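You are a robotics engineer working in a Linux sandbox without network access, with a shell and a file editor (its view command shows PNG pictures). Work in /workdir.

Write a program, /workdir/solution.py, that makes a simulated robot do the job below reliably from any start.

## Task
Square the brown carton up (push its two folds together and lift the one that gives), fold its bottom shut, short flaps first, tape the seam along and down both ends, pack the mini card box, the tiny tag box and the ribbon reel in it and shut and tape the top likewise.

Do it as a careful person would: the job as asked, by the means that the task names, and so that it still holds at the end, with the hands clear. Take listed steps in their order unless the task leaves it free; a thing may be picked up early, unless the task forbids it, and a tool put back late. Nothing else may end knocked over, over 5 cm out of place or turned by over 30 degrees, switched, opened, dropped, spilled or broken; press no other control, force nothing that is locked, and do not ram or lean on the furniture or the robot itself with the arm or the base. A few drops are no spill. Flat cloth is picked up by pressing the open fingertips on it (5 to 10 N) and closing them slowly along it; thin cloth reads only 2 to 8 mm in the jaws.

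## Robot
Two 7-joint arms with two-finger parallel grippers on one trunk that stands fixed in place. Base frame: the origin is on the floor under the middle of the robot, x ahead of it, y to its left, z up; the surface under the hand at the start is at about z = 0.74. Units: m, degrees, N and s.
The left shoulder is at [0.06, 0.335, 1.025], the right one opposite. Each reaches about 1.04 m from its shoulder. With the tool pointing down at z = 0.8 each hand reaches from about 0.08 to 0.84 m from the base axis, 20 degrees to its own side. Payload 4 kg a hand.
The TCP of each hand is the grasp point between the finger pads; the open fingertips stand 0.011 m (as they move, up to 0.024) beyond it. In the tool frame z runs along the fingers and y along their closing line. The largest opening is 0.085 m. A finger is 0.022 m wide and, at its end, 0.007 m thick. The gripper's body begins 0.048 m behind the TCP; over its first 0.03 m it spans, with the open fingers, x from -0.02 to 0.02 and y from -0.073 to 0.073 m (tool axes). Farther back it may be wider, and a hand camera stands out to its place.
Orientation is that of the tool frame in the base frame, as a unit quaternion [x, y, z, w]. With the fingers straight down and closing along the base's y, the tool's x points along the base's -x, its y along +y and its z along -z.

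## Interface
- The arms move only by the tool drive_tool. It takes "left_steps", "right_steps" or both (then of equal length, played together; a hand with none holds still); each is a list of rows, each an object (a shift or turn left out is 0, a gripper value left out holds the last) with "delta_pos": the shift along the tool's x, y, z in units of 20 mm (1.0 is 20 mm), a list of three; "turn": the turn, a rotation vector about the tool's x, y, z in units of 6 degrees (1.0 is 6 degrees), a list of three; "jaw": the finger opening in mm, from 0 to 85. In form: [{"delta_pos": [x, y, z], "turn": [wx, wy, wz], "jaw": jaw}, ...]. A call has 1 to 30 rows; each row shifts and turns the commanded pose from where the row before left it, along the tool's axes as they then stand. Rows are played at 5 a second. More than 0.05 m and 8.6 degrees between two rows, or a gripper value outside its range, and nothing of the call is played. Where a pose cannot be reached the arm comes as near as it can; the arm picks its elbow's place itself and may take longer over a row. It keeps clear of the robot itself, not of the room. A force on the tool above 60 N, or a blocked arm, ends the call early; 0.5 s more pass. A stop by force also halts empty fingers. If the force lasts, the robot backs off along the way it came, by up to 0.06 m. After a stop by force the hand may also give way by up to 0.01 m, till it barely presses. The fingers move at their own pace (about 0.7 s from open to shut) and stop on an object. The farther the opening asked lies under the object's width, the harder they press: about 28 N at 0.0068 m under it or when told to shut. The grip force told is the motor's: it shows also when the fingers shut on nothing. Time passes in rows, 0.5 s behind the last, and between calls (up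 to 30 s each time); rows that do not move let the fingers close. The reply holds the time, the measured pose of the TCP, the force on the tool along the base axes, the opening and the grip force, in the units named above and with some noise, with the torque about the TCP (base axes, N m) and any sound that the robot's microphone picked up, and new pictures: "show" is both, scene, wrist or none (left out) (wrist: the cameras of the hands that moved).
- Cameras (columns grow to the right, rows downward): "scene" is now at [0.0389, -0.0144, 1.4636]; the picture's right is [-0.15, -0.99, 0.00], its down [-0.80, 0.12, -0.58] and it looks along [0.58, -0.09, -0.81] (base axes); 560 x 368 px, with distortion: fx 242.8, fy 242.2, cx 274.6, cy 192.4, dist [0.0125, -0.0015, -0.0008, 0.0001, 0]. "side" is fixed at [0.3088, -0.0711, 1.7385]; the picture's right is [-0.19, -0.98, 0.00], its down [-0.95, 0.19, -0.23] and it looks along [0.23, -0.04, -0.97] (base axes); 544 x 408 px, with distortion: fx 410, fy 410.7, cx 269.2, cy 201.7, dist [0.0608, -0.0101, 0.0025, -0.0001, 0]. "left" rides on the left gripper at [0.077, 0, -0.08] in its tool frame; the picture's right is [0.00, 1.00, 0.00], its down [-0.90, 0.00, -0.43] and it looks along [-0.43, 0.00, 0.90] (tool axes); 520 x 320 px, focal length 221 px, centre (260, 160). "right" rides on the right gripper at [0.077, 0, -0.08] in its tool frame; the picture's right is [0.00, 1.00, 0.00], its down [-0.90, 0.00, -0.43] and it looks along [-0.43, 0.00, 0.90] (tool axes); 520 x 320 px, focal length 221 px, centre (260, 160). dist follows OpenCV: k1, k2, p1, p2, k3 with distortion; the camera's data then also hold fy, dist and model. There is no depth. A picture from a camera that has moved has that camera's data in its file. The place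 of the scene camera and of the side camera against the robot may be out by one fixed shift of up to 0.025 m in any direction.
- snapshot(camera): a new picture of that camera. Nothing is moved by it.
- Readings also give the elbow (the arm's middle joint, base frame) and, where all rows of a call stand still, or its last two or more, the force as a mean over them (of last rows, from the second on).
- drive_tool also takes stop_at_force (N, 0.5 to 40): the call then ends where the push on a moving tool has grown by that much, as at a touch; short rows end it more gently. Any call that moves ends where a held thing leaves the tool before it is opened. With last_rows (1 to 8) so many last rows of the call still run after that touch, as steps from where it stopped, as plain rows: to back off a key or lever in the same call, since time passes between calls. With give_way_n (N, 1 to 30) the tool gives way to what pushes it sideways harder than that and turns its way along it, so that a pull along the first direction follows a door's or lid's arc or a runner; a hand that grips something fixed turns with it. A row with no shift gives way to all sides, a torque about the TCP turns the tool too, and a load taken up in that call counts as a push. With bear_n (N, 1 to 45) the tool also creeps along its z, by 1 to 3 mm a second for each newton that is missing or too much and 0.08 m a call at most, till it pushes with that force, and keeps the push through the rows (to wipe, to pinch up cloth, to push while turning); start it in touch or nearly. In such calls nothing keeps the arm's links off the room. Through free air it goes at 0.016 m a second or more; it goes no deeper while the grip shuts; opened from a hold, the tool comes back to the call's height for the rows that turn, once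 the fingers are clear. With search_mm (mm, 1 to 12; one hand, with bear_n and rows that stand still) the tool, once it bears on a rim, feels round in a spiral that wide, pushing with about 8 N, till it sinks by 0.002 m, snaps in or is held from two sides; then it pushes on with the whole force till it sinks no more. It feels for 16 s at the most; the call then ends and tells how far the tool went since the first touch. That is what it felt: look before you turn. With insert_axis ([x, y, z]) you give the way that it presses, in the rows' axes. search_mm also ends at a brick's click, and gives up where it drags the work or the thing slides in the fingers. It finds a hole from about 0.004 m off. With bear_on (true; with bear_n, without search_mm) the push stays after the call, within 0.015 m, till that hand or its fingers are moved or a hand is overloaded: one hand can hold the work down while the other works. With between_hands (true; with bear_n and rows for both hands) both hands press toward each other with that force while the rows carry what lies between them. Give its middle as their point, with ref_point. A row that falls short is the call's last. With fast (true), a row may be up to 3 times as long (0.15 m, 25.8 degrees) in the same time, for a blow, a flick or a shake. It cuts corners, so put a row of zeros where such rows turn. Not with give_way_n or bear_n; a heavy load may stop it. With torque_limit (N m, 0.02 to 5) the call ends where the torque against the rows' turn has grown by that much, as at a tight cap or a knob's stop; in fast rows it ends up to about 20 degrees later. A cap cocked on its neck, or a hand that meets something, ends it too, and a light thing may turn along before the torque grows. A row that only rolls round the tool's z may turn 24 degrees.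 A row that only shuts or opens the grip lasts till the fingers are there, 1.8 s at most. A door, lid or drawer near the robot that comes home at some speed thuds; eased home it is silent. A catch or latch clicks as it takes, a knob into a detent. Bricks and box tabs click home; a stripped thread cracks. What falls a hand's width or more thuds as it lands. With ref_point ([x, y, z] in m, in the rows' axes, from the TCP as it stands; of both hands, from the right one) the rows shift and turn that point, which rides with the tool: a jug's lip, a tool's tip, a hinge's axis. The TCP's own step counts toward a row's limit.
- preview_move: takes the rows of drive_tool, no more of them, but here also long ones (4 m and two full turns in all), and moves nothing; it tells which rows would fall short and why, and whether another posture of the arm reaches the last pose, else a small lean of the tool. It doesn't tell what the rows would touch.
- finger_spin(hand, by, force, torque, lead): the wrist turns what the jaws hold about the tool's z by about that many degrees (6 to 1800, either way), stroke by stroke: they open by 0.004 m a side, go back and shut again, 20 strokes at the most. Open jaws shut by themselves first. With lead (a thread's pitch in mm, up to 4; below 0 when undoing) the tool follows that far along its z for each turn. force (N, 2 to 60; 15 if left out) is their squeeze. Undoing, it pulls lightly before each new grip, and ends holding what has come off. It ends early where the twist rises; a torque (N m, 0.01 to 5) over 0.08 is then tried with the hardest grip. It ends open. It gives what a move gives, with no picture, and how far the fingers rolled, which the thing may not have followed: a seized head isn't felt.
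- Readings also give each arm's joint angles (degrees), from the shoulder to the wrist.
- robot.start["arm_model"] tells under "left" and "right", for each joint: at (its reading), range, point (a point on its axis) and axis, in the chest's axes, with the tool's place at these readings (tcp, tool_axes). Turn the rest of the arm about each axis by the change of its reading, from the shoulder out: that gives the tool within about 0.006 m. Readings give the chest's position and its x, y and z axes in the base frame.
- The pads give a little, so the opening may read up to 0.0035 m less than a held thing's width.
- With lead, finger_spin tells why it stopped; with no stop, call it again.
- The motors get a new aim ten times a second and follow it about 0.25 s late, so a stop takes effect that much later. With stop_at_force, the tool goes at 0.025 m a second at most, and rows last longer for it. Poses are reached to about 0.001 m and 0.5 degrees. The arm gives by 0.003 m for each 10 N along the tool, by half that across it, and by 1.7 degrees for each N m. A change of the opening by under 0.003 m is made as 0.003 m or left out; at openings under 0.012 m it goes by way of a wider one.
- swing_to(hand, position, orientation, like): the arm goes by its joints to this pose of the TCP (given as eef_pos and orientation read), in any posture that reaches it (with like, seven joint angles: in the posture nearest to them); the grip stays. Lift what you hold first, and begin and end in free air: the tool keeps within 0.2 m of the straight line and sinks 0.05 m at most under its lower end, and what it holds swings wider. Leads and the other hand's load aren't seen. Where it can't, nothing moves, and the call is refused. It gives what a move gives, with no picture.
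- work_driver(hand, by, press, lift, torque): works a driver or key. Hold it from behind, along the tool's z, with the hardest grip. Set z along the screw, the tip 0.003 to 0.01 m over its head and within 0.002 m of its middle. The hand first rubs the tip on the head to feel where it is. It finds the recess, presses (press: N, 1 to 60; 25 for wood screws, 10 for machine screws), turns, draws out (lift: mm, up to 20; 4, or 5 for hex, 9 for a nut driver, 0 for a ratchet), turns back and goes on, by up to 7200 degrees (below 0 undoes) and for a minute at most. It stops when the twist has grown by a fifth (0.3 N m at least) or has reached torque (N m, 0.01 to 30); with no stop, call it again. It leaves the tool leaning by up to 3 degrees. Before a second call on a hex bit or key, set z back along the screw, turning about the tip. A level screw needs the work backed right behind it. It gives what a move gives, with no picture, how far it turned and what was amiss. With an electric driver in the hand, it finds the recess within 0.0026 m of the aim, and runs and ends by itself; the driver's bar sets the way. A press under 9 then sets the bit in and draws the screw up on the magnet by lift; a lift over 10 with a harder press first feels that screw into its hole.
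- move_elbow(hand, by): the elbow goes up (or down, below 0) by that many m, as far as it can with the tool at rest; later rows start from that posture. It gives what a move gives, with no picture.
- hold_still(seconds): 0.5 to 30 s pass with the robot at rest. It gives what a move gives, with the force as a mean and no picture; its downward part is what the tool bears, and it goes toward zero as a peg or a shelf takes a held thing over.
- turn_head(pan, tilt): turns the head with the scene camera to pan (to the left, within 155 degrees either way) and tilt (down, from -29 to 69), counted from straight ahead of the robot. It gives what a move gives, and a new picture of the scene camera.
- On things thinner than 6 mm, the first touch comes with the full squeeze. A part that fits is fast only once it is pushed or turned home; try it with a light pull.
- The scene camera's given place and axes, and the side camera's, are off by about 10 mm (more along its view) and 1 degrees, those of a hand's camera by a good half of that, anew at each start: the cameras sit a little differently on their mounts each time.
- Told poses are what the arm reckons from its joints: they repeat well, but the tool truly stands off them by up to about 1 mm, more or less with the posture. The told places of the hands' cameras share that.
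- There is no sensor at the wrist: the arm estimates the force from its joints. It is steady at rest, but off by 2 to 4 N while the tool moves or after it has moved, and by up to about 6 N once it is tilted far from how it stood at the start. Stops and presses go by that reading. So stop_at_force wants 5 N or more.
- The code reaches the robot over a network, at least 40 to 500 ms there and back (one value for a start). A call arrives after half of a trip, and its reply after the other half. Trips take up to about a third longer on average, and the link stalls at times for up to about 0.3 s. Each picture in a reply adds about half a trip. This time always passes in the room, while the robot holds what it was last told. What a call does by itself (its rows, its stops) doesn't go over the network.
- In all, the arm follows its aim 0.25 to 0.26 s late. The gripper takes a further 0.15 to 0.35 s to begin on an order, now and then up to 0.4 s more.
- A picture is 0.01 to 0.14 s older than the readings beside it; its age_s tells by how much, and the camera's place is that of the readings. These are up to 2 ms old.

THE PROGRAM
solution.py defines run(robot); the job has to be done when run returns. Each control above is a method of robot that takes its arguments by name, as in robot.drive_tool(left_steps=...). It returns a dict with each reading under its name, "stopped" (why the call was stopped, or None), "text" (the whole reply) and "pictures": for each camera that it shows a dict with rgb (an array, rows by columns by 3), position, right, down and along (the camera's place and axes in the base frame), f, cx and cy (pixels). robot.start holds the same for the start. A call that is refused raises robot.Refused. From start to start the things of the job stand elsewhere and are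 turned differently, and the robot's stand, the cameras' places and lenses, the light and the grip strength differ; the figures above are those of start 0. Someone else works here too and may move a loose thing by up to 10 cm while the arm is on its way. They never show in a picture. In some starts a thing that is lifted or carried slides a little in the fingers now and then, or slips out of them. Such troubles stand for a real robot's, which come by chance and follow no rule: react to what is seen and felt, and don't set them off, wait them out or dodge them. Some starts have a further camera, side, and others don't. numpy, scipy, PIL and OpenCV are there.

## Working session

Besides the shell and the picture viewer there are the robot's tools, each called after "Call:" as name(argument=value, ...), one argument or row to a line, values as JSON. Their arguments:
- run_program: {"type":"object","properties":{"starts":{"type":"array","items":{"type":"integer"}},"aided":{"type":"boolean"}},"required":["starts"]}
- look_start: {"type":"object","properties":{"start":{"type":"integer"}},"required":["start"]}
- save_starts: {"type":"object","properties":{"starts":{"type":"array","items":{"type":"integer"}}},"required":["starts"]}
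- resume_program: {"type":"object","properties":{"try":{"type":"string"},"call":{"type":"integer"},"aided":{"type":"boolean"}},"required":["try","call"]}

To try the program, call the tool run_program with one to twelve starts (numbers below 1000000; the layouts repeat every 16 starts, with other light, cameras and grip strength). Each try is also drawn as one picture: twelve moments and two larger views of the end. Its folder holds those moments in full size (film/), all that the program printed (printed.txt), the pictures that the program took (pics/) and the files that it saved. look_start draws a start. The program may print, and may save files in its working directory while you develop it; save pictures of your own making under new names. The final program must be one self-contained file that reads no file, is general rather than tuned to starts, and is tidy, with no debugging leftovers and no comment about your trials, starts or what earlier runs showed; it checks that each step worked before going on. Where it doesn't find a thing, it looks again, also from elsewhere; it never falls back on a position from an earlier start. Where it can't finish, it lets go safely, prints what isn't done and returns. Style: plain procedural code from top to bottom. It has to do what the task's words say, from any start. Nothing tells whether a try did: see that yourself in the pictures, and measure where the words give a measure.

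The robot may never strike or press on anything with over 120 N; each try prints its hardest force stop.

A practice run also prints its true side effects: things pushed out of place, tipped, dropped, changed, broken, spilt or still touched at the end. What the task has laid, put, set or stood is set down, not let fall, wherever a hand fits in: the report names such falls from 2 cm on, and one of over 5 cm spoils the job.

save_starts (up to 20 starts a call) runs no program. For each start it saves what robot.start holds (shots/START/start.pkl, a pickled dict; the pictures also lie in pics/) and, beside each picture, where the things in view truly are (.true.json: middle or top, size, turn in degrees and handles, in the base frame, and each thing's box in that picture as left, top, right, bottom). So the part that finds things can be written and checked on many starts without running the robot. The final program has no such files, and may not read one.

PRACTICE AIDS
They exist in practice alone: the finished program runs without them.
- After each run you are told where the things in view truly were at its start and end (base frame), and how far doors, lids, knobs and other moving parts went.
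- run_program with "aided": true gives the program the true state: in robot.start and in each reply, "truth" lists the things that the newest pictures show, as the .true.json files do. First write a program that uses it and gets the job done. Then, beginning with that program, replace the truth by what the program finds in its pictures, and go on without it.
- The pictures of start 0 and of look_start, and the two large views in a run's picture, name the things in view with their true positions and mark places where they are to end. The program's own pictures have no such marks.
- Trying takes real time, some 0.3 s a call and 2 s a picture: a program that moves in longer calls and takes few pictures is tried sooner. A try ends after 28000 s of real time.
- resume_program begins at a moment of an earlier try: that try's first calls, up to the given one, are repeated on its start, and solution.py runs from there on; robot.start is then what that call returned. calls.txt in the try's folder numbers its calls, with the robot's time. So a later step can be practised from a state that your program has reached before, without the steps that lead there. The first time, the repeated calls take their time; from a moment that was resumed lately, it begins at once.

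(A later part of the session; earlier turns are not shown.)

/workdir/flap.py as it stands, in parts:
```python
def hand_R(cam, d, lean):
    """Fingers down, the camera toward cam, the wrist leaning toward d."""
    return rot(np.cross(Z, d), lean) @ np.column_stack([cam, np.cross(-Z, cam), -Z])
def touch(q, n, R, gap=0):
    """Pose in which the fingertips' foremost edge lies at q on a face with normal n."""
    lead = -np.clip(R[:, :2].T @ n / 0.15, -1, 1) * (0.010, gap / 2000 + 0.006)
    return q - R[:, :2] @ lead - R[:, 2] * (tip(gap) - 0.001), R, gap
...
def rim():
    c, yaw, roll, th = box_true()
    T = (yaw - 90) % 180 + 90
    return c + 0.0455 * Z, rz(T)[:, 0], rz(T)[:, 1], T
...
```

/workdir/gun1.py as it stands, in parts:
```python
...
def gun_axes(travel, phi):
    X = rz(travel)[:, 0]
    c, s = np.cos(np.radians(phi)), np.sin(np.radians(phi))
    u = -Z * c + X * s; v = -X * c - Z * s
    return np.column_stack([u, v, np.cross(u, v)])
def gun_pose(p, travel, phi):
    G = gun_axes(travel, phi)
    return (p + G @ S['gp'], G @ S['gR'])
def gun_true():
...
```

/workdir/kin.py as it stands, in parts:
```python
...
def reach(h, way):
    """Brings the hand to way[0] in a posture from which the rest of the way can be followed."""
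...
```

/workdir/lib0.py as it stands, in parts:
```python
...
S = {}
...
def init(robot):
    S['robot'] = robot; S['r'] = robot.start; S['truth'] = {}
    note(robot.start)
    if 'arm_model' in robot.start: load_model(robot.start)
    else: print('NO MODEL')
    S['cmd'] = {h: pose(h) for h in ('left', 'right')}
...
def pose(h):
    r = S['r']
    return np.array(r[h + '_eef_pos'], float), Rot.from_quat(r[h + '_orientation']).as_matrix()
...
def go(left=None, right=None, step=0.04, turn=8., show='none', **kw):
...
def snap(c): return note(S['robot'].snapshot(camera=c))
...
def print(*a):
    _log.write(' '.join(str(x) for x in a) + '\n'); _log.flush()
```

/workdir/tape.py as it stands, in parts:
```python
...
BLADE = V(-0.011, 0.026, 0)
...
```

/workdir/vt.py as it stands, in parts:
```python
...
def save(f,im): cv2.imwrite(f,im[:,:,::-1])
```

```bash
cd /workdir && cat gun1.py tape.py e7.py mk.sh lg.sh mont.py; tail -60 runs/026_start0/log.txt
```

```text
ROLLER = V(0.1415, -0.0505, 0)
def gun_axes(travel, phi):
    X = rz(travel)[:, 0]
    c, s = np.cos(np.radians(phi)), np.sin(np.radians(phi))
    u = -Z * c + X * s; v = -X * c - Z * s
    return np.column_stack([u, v, np.cross(u, v)])
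def gun_pose(p, travel, phi):
    G = gun_axes(travel, phi)
    return (p + G @ S['gp'], G @ S['gR'])
def gun_true():
    from scipy.optimize import least_squares
    g = S['truth']['red tape gun']; p, R = pose('right')
    c = V(*g['centre']); hd = V(*g['handles'][0]); R0 = R @ (rz(180) @ DOWN).T
    def res(x):
        G = R0 @ Rot.from_rotvec(x).as_matrix()
        return np.r_[(G @ V(-0.0928, -0.017, 0) - (hd - c)) / 0.0005, (np.degrees(np.arccos(G[2, 2])) - g['tilt']) / 0.4, x[0] / 0.05, x[2] / 0.05,
            ((np.degrees(np.arctan2(G[1, 0], G[0, 0])) - g['yaw'] + 180) % 360 - 180) / 0.4 * np.hypot(G[0, 0], G[1, 0])]
    s = least_squares(res, np.zeros(3))
    G = R0 @ Rot.from_rotvec(s.x).as_matrix()
    roller = c + G @ ROLLER
    gp, gR = G.T @ (p - roller), G.T @ R
    print('>>   GUN roller', roller, 'tcp in gun', gp + ROLLER, 'rot', np.degrees(s.x).round(1), 'res %.1f' % s.cost, 'gap', S['r']['right_finger_gap'])
    return gp, gR
def pick_gun(u=-0.04):
    g = S['truth']['red tape gun']; G = rz(g['yaw'])
    p = V(*g['centre']) + G @ V(u, -0.017, 0.003); R = G @ rz(180) @ DOWN
    S['gun_home'] = p, R
    reach('right', [(p + 0.16 * Z, R, 45), (p, R)])
    go(right=[(p + 0.05 * Z, R, 45), (p, R)])
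    go(right=[(p, R, 0)]); wait(0.5)
    go(right=[(p + 0.06 * Z, R), (p + 0.12 * Z, R)], step=0.01)
    go(right=[(p + 0.25 * Z, R)], show='both'); gun_true()
def tau_test():
    q = V(0.48, -0.47, 1.12)
    for tau in (38, 20, 0, -15, -30, -45, -15):
        go(right=[(q, gun_axes(183, 0) @ ry(-tau) @ rz(180) @ DOWN)], show='both'); print('>> tau', tau); S['gp'], S['gR'] = gun_true()

def gs(s):
    r = S['r']; st(s); gun_true()
    print('>>      tq', r['right_ft_torque'], [t for t in S['truth'] if 'tape' in t and 'gun' not in t], r['text'].split('sound')[1][:80] if 'sound' in r['text'] else '')
def tape_test():
    c, X, Y, T = rim(); top = c + 0.0025 * Z
    def G(x, z, phi): return gun_pose(top + x * X + z * Z, T, phi)
    S['gp'], S['gR'] = gun_true()
    f0 = 15
    go(right=[G(-0.135, 0.05, f0), G(-0.125, -0.05, f0)], show='both'); gs('before wall')
    go(right=[G(-0.1105 + 0.008, -0.05, f0)], step=0.004, show='both'); wait(1); gs('on wall')
    go(right=[G(-0.1105 + 0.008, -0.004, f0)], step=0.006, show='both'); gs('up wall')
    go(right=[G(-0.0985 - (0.012 - p) * np.cos(a), -0.002 + (0.012 - p) * np.sin(a), f0) for a, p in ((0.5, 0.007), (1.0, 0.005), (1.57, 0.003))], step=0.004); gs('corner')
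    go(right=[G(-0.07, 0.007, 0), G(0.0, 0.007, 0)], step=0.008, turn=4, show='both'); snap('left'); snap('side'); gs('top')
def look_side(c, X, Y, x=-0.05):
    way = [(c + x * X - 0.16 * Y + 0.04 * Z, hand_R(Y, -Y, 62), 85)]
    reach('left', way); snap('left')
def tape_test2():
    c, X, Y, T = rim(); top = c + 0.0025 * Z
    def G(x, z, phi): return gun_pose(top + x * X + z * Z, T, phi)
    S['gp'], S['gR'] = gun_true()
    p, R = S['cmd']['left']
    go(left=[(p + 0.03 * Z, R), (p + 0.06 * Z - 0.15 * Y, R)], show='both'); gs('left off')
    look_side(c, X, Y); gs('look')
    go(right=[G(0.01, 0.035, 0)], step=0.006, show='scene'); snap('left'); gs('lifted')
BLADE = V(-0.011, 0.026, 0)
def tape_test3():
    c, X, Y, T = rim(); top = c + 0.0025 * Z
    def G(x, z, phi): return gun_pose(top + x * X + z * Z, T, phi)
    S['gp'], S['gR'] = gun_true()
    p, R = S['cmd']['left']
    go(left=[(p + 0.03 * Z, R), (p + 0.06 * Z - 0.15 * Y, R)])
    R2 = hand_R(X, -Y, 35)
    def pin(z): return touch(top - 0.07 * X - 0.045 * Y + z * Z, Z, R2, 0)
    reach('left', [(pin(0.05)[0] - 0.05 * Y, R2, 0), pin(0)])
    f1 = -55
    go(right=[G(0.05, 0.007, -25), G(0.075, 0.007, -40)], step=0.008, turn=4, show='scene'); gs('on')
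    go(left=[pin(0.02), pin(-0.007)], step=0.008, show='both'); gs('pinned')
    go(right=[G(0.0975, 0.007, f1)] + [G(0.0975 + (0.012 - p) * np.sin(a), -0.002 + (0.012 - p) * np.cos(a), f1) for a, p in ((0.5, 0.004), (1.0, 0.005), (1.57, 0.006))], step=0.004, turn=4, show='scene'); gs('corner')
    go(right=[G(0.1105 - 0.007, -0.068, f1)], step=0.006, show='scene'); snap('left'); gs('down')
    for phi in (-45, -40, -35, -28, -20):
        b = gun_axes(T, phi) @ BLADE
        go(right=[G(0.0985 - 0.007 + max(0.012, -b @ X), -0.068, phi)], step=0.006, turn=3, show='scene'); snap('left'); gs('tilt %d' % phi)
        print(S['r']['text'][-200:] if phi == -35 else '')
    go(right=[G(0.135, -0.068, -20)], step=0.006, show='scene'); snap('left'); gs('off')
    go(right=[G(0.16, -0.04, -20)], step=0.006, show='scene'); snap('left'); gs('off')

def run(robot):
    init(robot); snap('scene'); snap('side'); snap('right'); snap('left')
    tape_test3()
#!/bin/bash
# usage: mk.sh file...  -> concatenates into solution.py
cat "$@" > /workdir/solution.py
#!/bin/bash
# last lines of interest of the newest run
grep -E "${2:->>|STOP|SHORT|swing|Error}" $(ls -d /workdir/runs/*/ | tail -1)log.txt | tail -${1:-20} | cut -c1-190
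import sys
from PIL import Image, ImageDraw
# usage: mont.py out cols scale files...
out,cols,sc=sys.argv[1],int(sys.argv[2]),float(sys.argv[3]); fs=sys.argv[4:]
ims=[]
for f in fs:
    crop=None
    if '@' in f: f,c=f.split('@'); crop=tuple(map(int,c.split(',')))
    im=Image.open(f).convert('RGB')
    if crop: im=im.crop(crop)
    im=im.resize((int(im.width*sc),int(im.height*sc)),Image.LANCZOS)
    ImageDraw.Draw(im).text((2,2),f.split('/')[-1],fill=(255,255,0)); ims.append(im)
w=max(i.width for i in ims); h=max(i.height for i in ims)
M=Image.new('RGB',(w*cols,h*((len(ims)+cols-1)//cols)))
for k,im in enumerate(ims): M.paste(im,((k%cols)*w,(k//cols)*h))
M.save(out)
>>   GUN roller [ 0.4805 -0.2583  0.9128] tcp in gun [-0.0452 -0.017   0.0016] rot [ 0.9 11.5 -1. ] res 1.6 gap 0.022
 t347.1  left [ 0.4029 -0.107   0.9803] err [-0.5 -0.5 -4.7] 0.4 F [1.9, -2.6, 2.4] gap 0.044 q [44, 33, -30, 83, 40, 66, -88]
 t353.0  left [ 0.551  -0.1484  0.9686] err [-0.2  0.7 -5.2] 0.5 F [1.7, -1.2, 3.3] gap 0.0 q [2, 68, -86, 68, 57, 62, 109]
 t359.0  right [ 0.316  -0.2629  1.0699] err [ 0.3 -0.7 -3.2] 1.0 F [2.7, 3.5, 1.3] gap 0.0224 q [-93, 58, -79, 125, -26, 60, -23]
>> on FL [2, 0, 4] FR [3, 4, 1] [ 0.485 -0.255  0.854] y2 r-90 t90 th87.2 bb=90 fb=90 lb=91 rb=92
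>>   GUN roller [ 0.42   -0.2677  0.9143] tcp in gun [-0.0427 -0.0172  0.0025] rot [0.3 8.1 2.1] res 0.8 gap 0.0224
>>      tq [-0.01, -0.56, -0.13] [] 
 t362.0  left [ 0.5525 -0.199   0.9219] err [-0.5  0.1  5.1] 0.6 F [-0.4, -0.4, 18.1] gap 0.0 q [9, 71, -82, 65, 59, 56, 108]
>> pinned FL [0, 0, 18] FR [2, 3, 3] [ 0.485 -0.255  0.854] y2 r-90 t90 th87.2 bb=90 fb=90 lb=91 rb=92
>>   GUN roller [ 0.4189 -0.2706  0.9129] tcp in gun [-0.0431 -0.017   0.0017] rot [-0.5  7.7  1.4] res 2.1 gap 0.0224
>>      tq [-0.12, -0.66, -0.13] [] 
 t367.0  right [ 0.2473 -0.2654  1.0313] err [-0.6 -0.8 -2.8] 2.1 F [1.1, 3.5, 5.5] gap 0.0228 q [-104, 68, -78, 135, -16, 56, -8]
>> corner FL [0, -1, 18] FR [1, 4, 6] [ 0.485 -0.255  0.854] y2 r-90 t90 th87.2 bb=90 fb=90 lb=91 rb=92
>>   GUN roller [ 0.3926 -0.2674  0.9136] tcp in gun [-0.0426 -0.0175  0.002 ] rot [-0.7  8.5  3.2] res 1.4 gap 0.0228
>>      tq [0.06, -1.36, 0.05] [] 
 t370.0  right [ 0.2473 -0.2642  0.9657] err [-0.6  0.4 -2.4] 3.3 F [1.9, 5.2, 7.4] gap 0.034 q [-101, 77, -68, 136, -6, 51, -3]
>> down FL [0, -1, 18] FR [2, 5, 7] [ 0.485 -0.255  0.854] y2 r-90 t90 th87.2 bb=90 fb=90 lb=91 rb=92
>>   GUN roller [ 0.4239 -0.2698  0.9124] tcp in gun [-0.04   -0.0171  0.0012] rot [-1.4  6.  24.5] res 38.9 gap 0.034
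>>      tq [-0.17, -1.68, 0.13] [] 
 t371.9  right [ 0.2729 -0.2633  0.9875] err [-0.4  0.4 -1.8] 4.0 F [1.6, 4.2, 9.5] gap 0.0351 q [-96, 71, -70, 133, -13, 52, -11]
>> tilt -45 FL [0, -2, 18] FR [2, 4, 10] [ 0.485 -0.255  0.854] y2 r-90 t90 th87.2 bb=90 fb=90 lb=91 rb=92
>>   GUN roller [ 0.4405 -0.2688  0.9128] tcp in gun [-0.0391 -0.0175  0.0012] rot [-1.   6.1 26.5] res 43.3 gap 0.0351
>>      tq [-0.2, -2.25, -0.08] [] 

 t373.2  right [ 0.2858 -0.2631  0.9968] err [-0.6  0.2 -1.3] 4.4 F [-1.3, 4.1, 11.5] gap 0.036 q [-94, 68, -70, 131, -16, 54, -14]
>> tilt -40 FL [0, -2, 18] FR [-1, 4, 12] [ 0.485 -0.255  0.854] y2 r-90 t90 th87.2 bb=90 fb=90 lb=91 rb=92
>>   GUN roller [ 0.4501 -0.2688  0.9134] tcp in gun [-0.0399 -0.0176  0.001 ] rot [-1.   6.1 28.1] res 51.6 gap 0.036
>>      tq [-0.26, -2.37, -0.3] [] 

 t374.5  right [ 0.2979 -0.263   1.0061] err [-1.1 -0.2  0.4] 5.6 F [0.8, 4.1, 15.0] gap 0.0364 q [-92, 66, -71, 129, -19, 55, -18]
>> tilt -35 FL [0, -2, 18] FR [1, 4, 15] [ 0.485 -0.255  0.854] y2 r-90 t90 th87.2 bb=90 fb=90 lb=91 rb=92
>>   GUN roller [ 0.457  -0.2688  0.9138] tcp in gun [-0.0395 -0.0175  0.0009] rot [-0.6  6.2 28.7] res 50.8 gap 0.0364
>>      tq [0.13, -2.87, 0.03] [] 
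taken
 t376.0  right [ 0.3176 -0.2629  1.0162] err [-0.1 -0.7  2.1] 6.7 F [0.7, 1.2, 20.3] gap 0.0388 q [-88, 63, -70, 126, -22, 57, -23]
>> tilt -28 FL [0, 0, 18] FR [1, 1, 20] [ 0.485 -0.255  0.854] y2 r-90 t90 th87.2 bb=90 fb=90 lb=91 rb=93
>>   GUN roller [ 0.4717 -0.2623  0.9134] tcp in gun [-0.0408 -0.0177  0.0002] rot [-0.9  8.5 31.1] res 60.2 gap 0.0388
>>      tq [-0.16, -3.51, -0.29] [] 

 t377.4  right [ 0.3394 -0.2613  1.0268] err [-1.1  0.1  6.4] 8.5 F [-1.8, 1.6, 29.3] gap 0.0412 q [-84, 61, -70, 122, -24, 60, -30]
>> tilt -20 FL [0, 0, 18] FR [-2, 2, 29] [ 0.485 -0.255  0.853] y2 r-91 t90 th87.2 bb=90 fb=90 lb=91 rb=94
>>   GUN roller [ 0.4877 -0.254   0.9134] tcp in gun [-0.0424 -0.0175 -0.0007] rot [-0.5 10.3 33.7] res 71.5 gap 0.0412
>>      tq [0.21, -4.53, -0.49] [] 

 t378.9  right [ 0.3204 -0.263   1.0244] err [ 2.7 -0.8  4. ] 8.2 F [4.2, 3.9, 23.0] gap 0.0428 q [-87, 60, -70, 125, -24, 60, -29]
>> off FL [0, 0, 18] FR [4, 4, 23] [ 0.485 -0.255  0.854] y2 r-90 t90 th87.2 bb=90 fb=90 lb=91 rb=95
>>   GUN roller [ 0.4708 -0.2552  0.9115] tcp in gun [-0.0437 -0.0169 -0.0014] rot [-0.9 10.8 34.7] res 75.2 gap 0.0428
>>      tq [0.42, -4.63, -0.49] [] 
 t381.0  right [ 0.2938 -0.2643  1.0445] err [ 1.1 -1.3 -3.9] 2.0 F [3.5, 3.9, 4.4] gap 0.0405 q [-91, 54, -70, 126, -26, 65, -34]
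>> off FL [0, -1, 18] FR [4, 4, 4] [ 0.485 -0.255  0.854] y2 r-90 t90 th87.2 bb=90 fb=90 lb=92 rb=95
>>   GUN roller [ 0.4279 -0.2618  0.9139] tcp in gun [-0.0428 -0.0177 -0.0007] rot [-2.   9.6 33.3] res 69.7 gap 0.0405
>>      tq [-0.11, -1.05, -0.15] [] 
```

```bash
cd /workdir
cat > tape4.py <<'E'

def tape_test4():
    c, X, Y, T = rim(); top = c + 0.0025 * Z
    def G(x, z, phi): return gun_pose(top + x * X + z * Z, T, phi)
    def fix(): S['gp'], S['gR'] = gun_true()
    def say(s):
        r = S['r']; p, R = pose('right'); q = p - R @ S['gR'].T @ S['gp'] - top
        gp, gR = gun_true(); t = p - R @ gR.T @ gp - top
        print('>>', s, 'roller', np.round([q @ X * 1e3, q @ Y * 1e3, q[2] * 1e3], 1), 'true', np.round([t @ X * 1e3, t @ Y * 1e3, t[2] * 1e3], 1), 'F', r['right_force'], 'tq', r['right_ft_torque'], 'FL', r['left_force'], 'gap', r['right_finger_gap'], r['text'].split('sound')[1][:80] if 'sound' in r['text'] else '')
    fix()
    p, R = S['cmd']['left']
    go(left=[(p + 0.03 * Z, R), (p + 0.06 * Z - 0.15 * Y, R)])
    R2 = hand_R(X, -Y, 50)
    def pin(z): return touch(top + 0.055 * X - 0.058 * Y + z * Z, Z, R2, 0)
    reach('left', [(pin(0.05)[0] - 0.05 * Y, R2, 0), pin(0)])
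    go(left=[pin(0.02), pin(-0.007)], step=0.008, show='both'); say('pinned')
    f1 = -58
    go(right=[G(0.09, 0.009, 0)], step=0.008, turn=4, show='both'); snap('left'); say('end of top'); fix()
    go(right=[G(0.10, 0.013, 0), G(0.112, 0.016, f1)], step=0.008, turn=5, show='scene'); snap('left'); say('turned'); fix()
    go(right=[G(0.12, 0.005, f1), G(0.118, -0.012, f1)], step=0.005, show='scene'); snap('left'); say('beyond')
    go(right=[G(0.1105 - 0.006, -0.014, f1)], step=0.004, show='scene'); snap('left'); say('on wall')
    go(right=[G(0.1105 - 0.006, -0.060, f1)], step=0.006, show='scene'); snap('left'); say('down')
    for phi in (-48, -40, -32, -22, -10):
        b = gun_axes(T, phi) @ BLADE
        go(right=[G(0.0985 - 0.005 + max(0.012, -b @ X), -0.060, phi)], step=0.006, turn=3, show='scene'); snap('left'); say('tilt %d' % phi)
    go(right=[G(0.135, -0.065, -10)], step=0.006, show='scene'); snap('left'); say('off')
    go(right=[G(0.16, -0.065, -10)], step=0.006, show='scene'); snap('left'); say('off')
def run(robot):
    init(robot); snap('scene'); snap('side'); snap('right'); snap('left')
    tape_test4()
E
./mk.sh lib0.py kin.py box.py flap.py gun1.py tape.py tape4.py
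```

```text
(no output)
```

Call:
resume_program(
  try="024_start0",
  call=87,
  aided=true,
)

```text
start 0: the program ran to its end; ended at 382 s after 31 calls; force stops 0; side effects: tape gun is still touched; carton back bottom is still touched; picture: runs/027_start0/film.png
truly, at the start (base frame, m): brown carton middle [0.481, -0.077, 0.742], turned -83.0 degrees; mini card box middle [0.633, 0.079, 0.756], turned 9.0 degrees; brown carton inside top [0.442, -0.082, 0.811], turned -83.0 degrees; tiny tag box middle [0.503, 0.1, 0.754], turned 144.0 degrees; ribbon reel middle [0.764, 0.078, 0.753], turned -167.0 degrees; brown carton back top flap middle [0.576, -0.202, 0.75], turned to 0.0 degrees (shut 90.0, open 0.0); brown carton back wall middle [0.497, -0.211, 0.75], turned to 178.0 degrees (shut 90.0, open 0.0); brown carton back bottom flap middle [0.417, -0.221, 0.75], turned to 0.0 degrees (shut 90.0, open 0.0); red tape gun middle [0.538, -0.52, 0.769], turned 5.0 degrees; brown carton front top flap middle [0.56, -0.068, 0.742], turned to 0.0 degrees (shut 90.0, open 0.0); brown carton left top flap middle [0.553, -0.041, 0.748], turned to 0.0 degrees (shut 90.0, open 0.0); brown carton left wall middle [0.478, -0.05, 0.748], turned to 2.0 degrees (shut 90.0, open 0.0); brown carton front bottom flap middle [0.401, -0.087, 0.742], turned to 0.0 degrees (shut 90.0, open 0.0); carton leaflet middle [0.878, -0.221, 0.873], turned -81.0 degrees; brown carton left bottom flap middle [0.402, -0.059, 0.748], turned to 0.0 degrees (shut 90.0, open 0.0)
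truly, at the end (base frame, m): mini card box middle [0.633, 0.079, 0.756], turned 9.0 degrees; brown carton inside top [0.485, -0.256, 0.894], turned 3.0 degrees; tiny tag box middle [0.503, 0.1, 0.754], turned 144.0 degrees; ribbon reel middle [0.764, 0.078, 0.753], turned -167.0 degrees; red tape gun middle [0.351, -0.263, 0.986], turned -17.0 degrees; brown carton back bottom flap middle [0.489, -0.22, 0.899], turned to 90.3 degrees (shut 90.0, open 0.0); brown carton left bottom flap middle [0.425, -0.26, 0.896], turned to 90.0 degrees (shut 90.0, open 0.0); brown carton back wall middle [0.487, -0.186, 0.854], turned to 92.7 degrees (shut 90.0, open 0.0); brown carton left wall middle [0.391, -0.26, 0.854], turned to 87.3 degrees (shut 90.0, open 0.0); brown carton front bottom flap middle [0.487, -0.29, 0.899], turned to 90.3 degrees (shut 90.0, open 0.0); brown carton right bottom flap middle [0.55, -0.25, 0.894], turned to 92.2 degrees (shut 90.0, open 0.0); brown carton back top flap middle [0.487, -0.186, 0.774], turned to -0.9 degrees (shut 90.0, open 0.0); brown carton left top flap middle [0.391, -0.261, 0.778], turned to -0.0 degrees (shut 90.0, open 0.0)
truly, parts that move: brown carton back top flap turns from 90 (shut) to 0 (open) degrees: 0 at the start, -1.5 to 0.7 on the way, -0.9 at the end; brown carton back wall turns from 90 (shut) to 0 (open) degrees: 178 at the start, 92.7 to 178 on the way, 92.7 at the end; brown carton back bottom flap turns from 90 (shut) to 0 (open) degrees: 0 at the start, 0 to 90.4 on the way, 90.3 at the end; brown carton front top flap turns from 90 (shut) to 0 (open) degrees: 0 at the start, 0 to 0 on the way, 0 at the end; brown carton left top flap turns from 90 (shut) to 0 (open) degrees: 0 at the start, 0 to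 0 on the way, -0 at the end; brown carton left wall turns from 90 (shut) to 0 (open) degrees: 2 at the start, 2 to 87.3 on the way, 87.3 at the end; brown carton front bottom flap turns from 90 (shut) to 0 (open) degrees: 0 at the start, 0 to 90.4 on the way, 90.3 at the end; brown carton left bottom flap turns from 90 (shut) to 0 (open) degrees: 0 at the start, 0 to 90.6 on the way, 90 at the end
```

```bash
cd /workdir && grep -E ">> [a-z]" runs/027_start0/log.txt | cut -c1-200; ls runs/027_start0/pics | grep png | tail -30 | tr '\n' ' '; python3 mont.py tmp/m.png 3 1 $(ls runs/027_start0/pics/*left.png | tail -12)
```

```text
>> pinned roller [ 5.3  4.5 11.3] true [ 4.4  3.8 11.2] F [1.3, 3.3, 4.5] tq [-0.27, -0.14, -0.19] FL [2.0, 1.8, 26.1] gap 0.022 
>> end of top roller [89.  -0.6 10.9] true [87.8  3.7 11.4] F [4.4, 4.3, 10.8] tq [-0.01, -0.1, -0.05] FL [2.2, 1.1, 25.7] gap 0.022 
>> turned roller [111.1   2.   11.6] true [113.2   1.5   8.8] F [2.8, 4.0, -4.5] tq [0.12, -0.08, -0.12] FL [2.4, 0.9, 25.9] gap 0.0224 
>> beyond roller [117.    1.1 -15.7] true [116.3   0.3 -14.1] F [1.9, 4.3, -2.8] tq [-0.17, -0.05, -0.2] FL [2.2, 1.0, 25.7] gap 0.0224 
>> on wall roller [108.7  -1.  -20.6] true [110.6  -1.3 -21.6] F [-3.8, 3.6, -4.6] tq [-0.02, 0.41, -0.33] FL [2.4, 0.8, 25.7] gap 0.0228 
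>> down roller [108.   -0.7 -65.9] true [110.8  -0.3 -68.4] F [-3.2, 4.9, -2.9] tq [-0.19, 0.57, -0.17] FL [2.5, 0.7, 25.7] gap 0.0228 
>> tilt -48 roller [106.7   0.7 -64.4] true [111.7   0.9 -68.4] F [-1.0, 4.9, -5.1] tq [-0.08, 0.26, -0.36] FL [2.5, 0.5, 25.6] gap 0.0232 
>> tilt -40 roller [109.5   1.2 -62.8] true [114.5   1.2 -65.1] F [-4.6, 2.1, 0.5] tq [-0.49, 0.13, -0.39] FL [2.6, 0.8, 25.6] gap 0.0232 
>> tilt -32 roller [114.8   0.1 -61.5] true [119.    2.5 -63.1] F [-6.9, 1.5, 2.1] tq [-0.41, 0.26, -0.43] FL [3.4, 0.1, 24.3] gap 0.0232 
>> tilt -22 roller [121.2  -4.3 -57.8] true [133.9   1.9 -58.7] F [-10.7, 4.1, 11.3] tq [-0.37, 0.37, -0.09] FL [4.1, -0.9, 23.5] gap 0.0239 
>> tilt -10 roller [125.7  -7.4 -52.6] true [153.7   6.  -46.8] F [-11.1, 6.3, 23.4] tq [-0.17, 0.44, -0.3] FL [4.7, -2.3, 23.1] gap 0.0265 
>> off roller [142.   -5.5 -60.6] true [149.7  10.4 -55.2] F [-10.2, 5.4, 17.9] tq [-0.03, 0.31, -0.05] FL [4.9, -2.3, 23.5] gap 0.0237 
>> off roller [157.7   1.9 -69.4] true [153.5  14.2 -64.2] F [2.4, 4.5, -3.9] tq [-0.08, -0.03, -0.03] FL [3.8, -0.1, 24.5] gap 0.022 
114_side.png 115_right.png 116_left.png 119_left.png 119_scene.png 120_right.png 120_scene.png 121_left.png 122_scene.png 123_left.png 124_scene.png 125_left.png 126_scene.png 127_left.png 128_scene.png 129_left.png 130_scene.png 131_left.png 132_scene.png 133_left.png 134_scene.png 135_left.png 136_scene.png 137_left.png 138_scene.png 139_left.png 140_scene.png 141_left.png 142_scene.png 143_left.png 
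```

View /workdir/tmp/m.png

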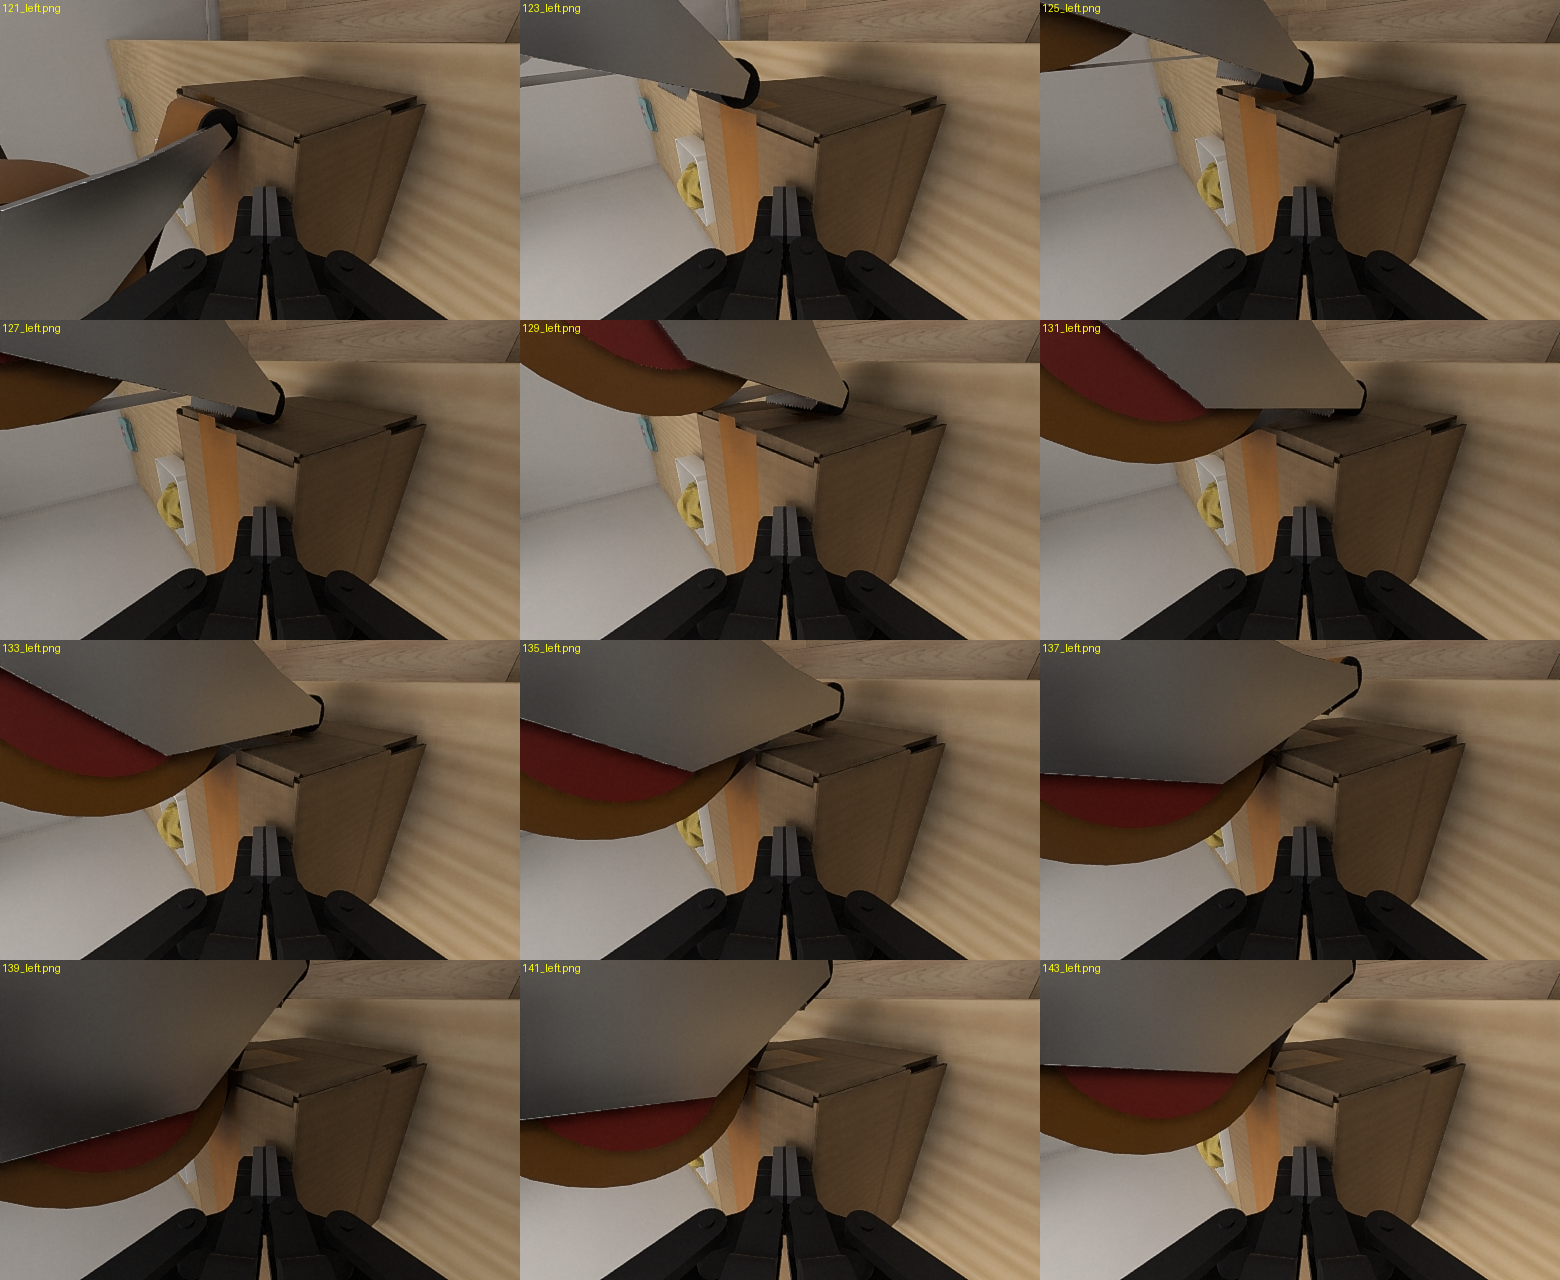

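```bash
cd /workdir && P=runs/027_start0/pics; python3 mont.py tmp/m.png 3 2.4 $P/127_left.png@170,20,380,130 $P/129_left.png@170,20,380,130 $P/131_left.png@170,20,380,130 $P/133_left.png@170,20,380,130 $P/135_left.png@170,20,380,130 $P/137_left.png@170,20,380,130 $P/139_left.png@170,20,380,130 $P/143_left.png@170,20,380,130  $P/123_left.png@130,20,340,130; python3 - <<'E'
from PIL import Image
import numpy as np
a=np.asarray(Image.open('/workdir/tmp/m.png')).astype(float)
Image.fromarray((255*(a/255)**0.6).astype('uint8')).save('/workdir/tmp/m.png')
E
grep -n -i -E "sound|tape|snap|rip|zip" runs/027_start0/calls.txt | tail -5 | cut -c1-200; tail -5 runs/027_start0/calls.txt | cut -c1-200
```

```text
110:110 374.7 s snapshot
112:112 376.4 s snapshot
114:114 378.3 s snapshot
116:116 379.8 s snapshot
118:118 381.5 s snapshot
114 378.3 s snapshot
115 379.7 s drive_tool
116 379.8 s snapshot
117 381.4 s drive_tool
118 381.5 s snapshot
```

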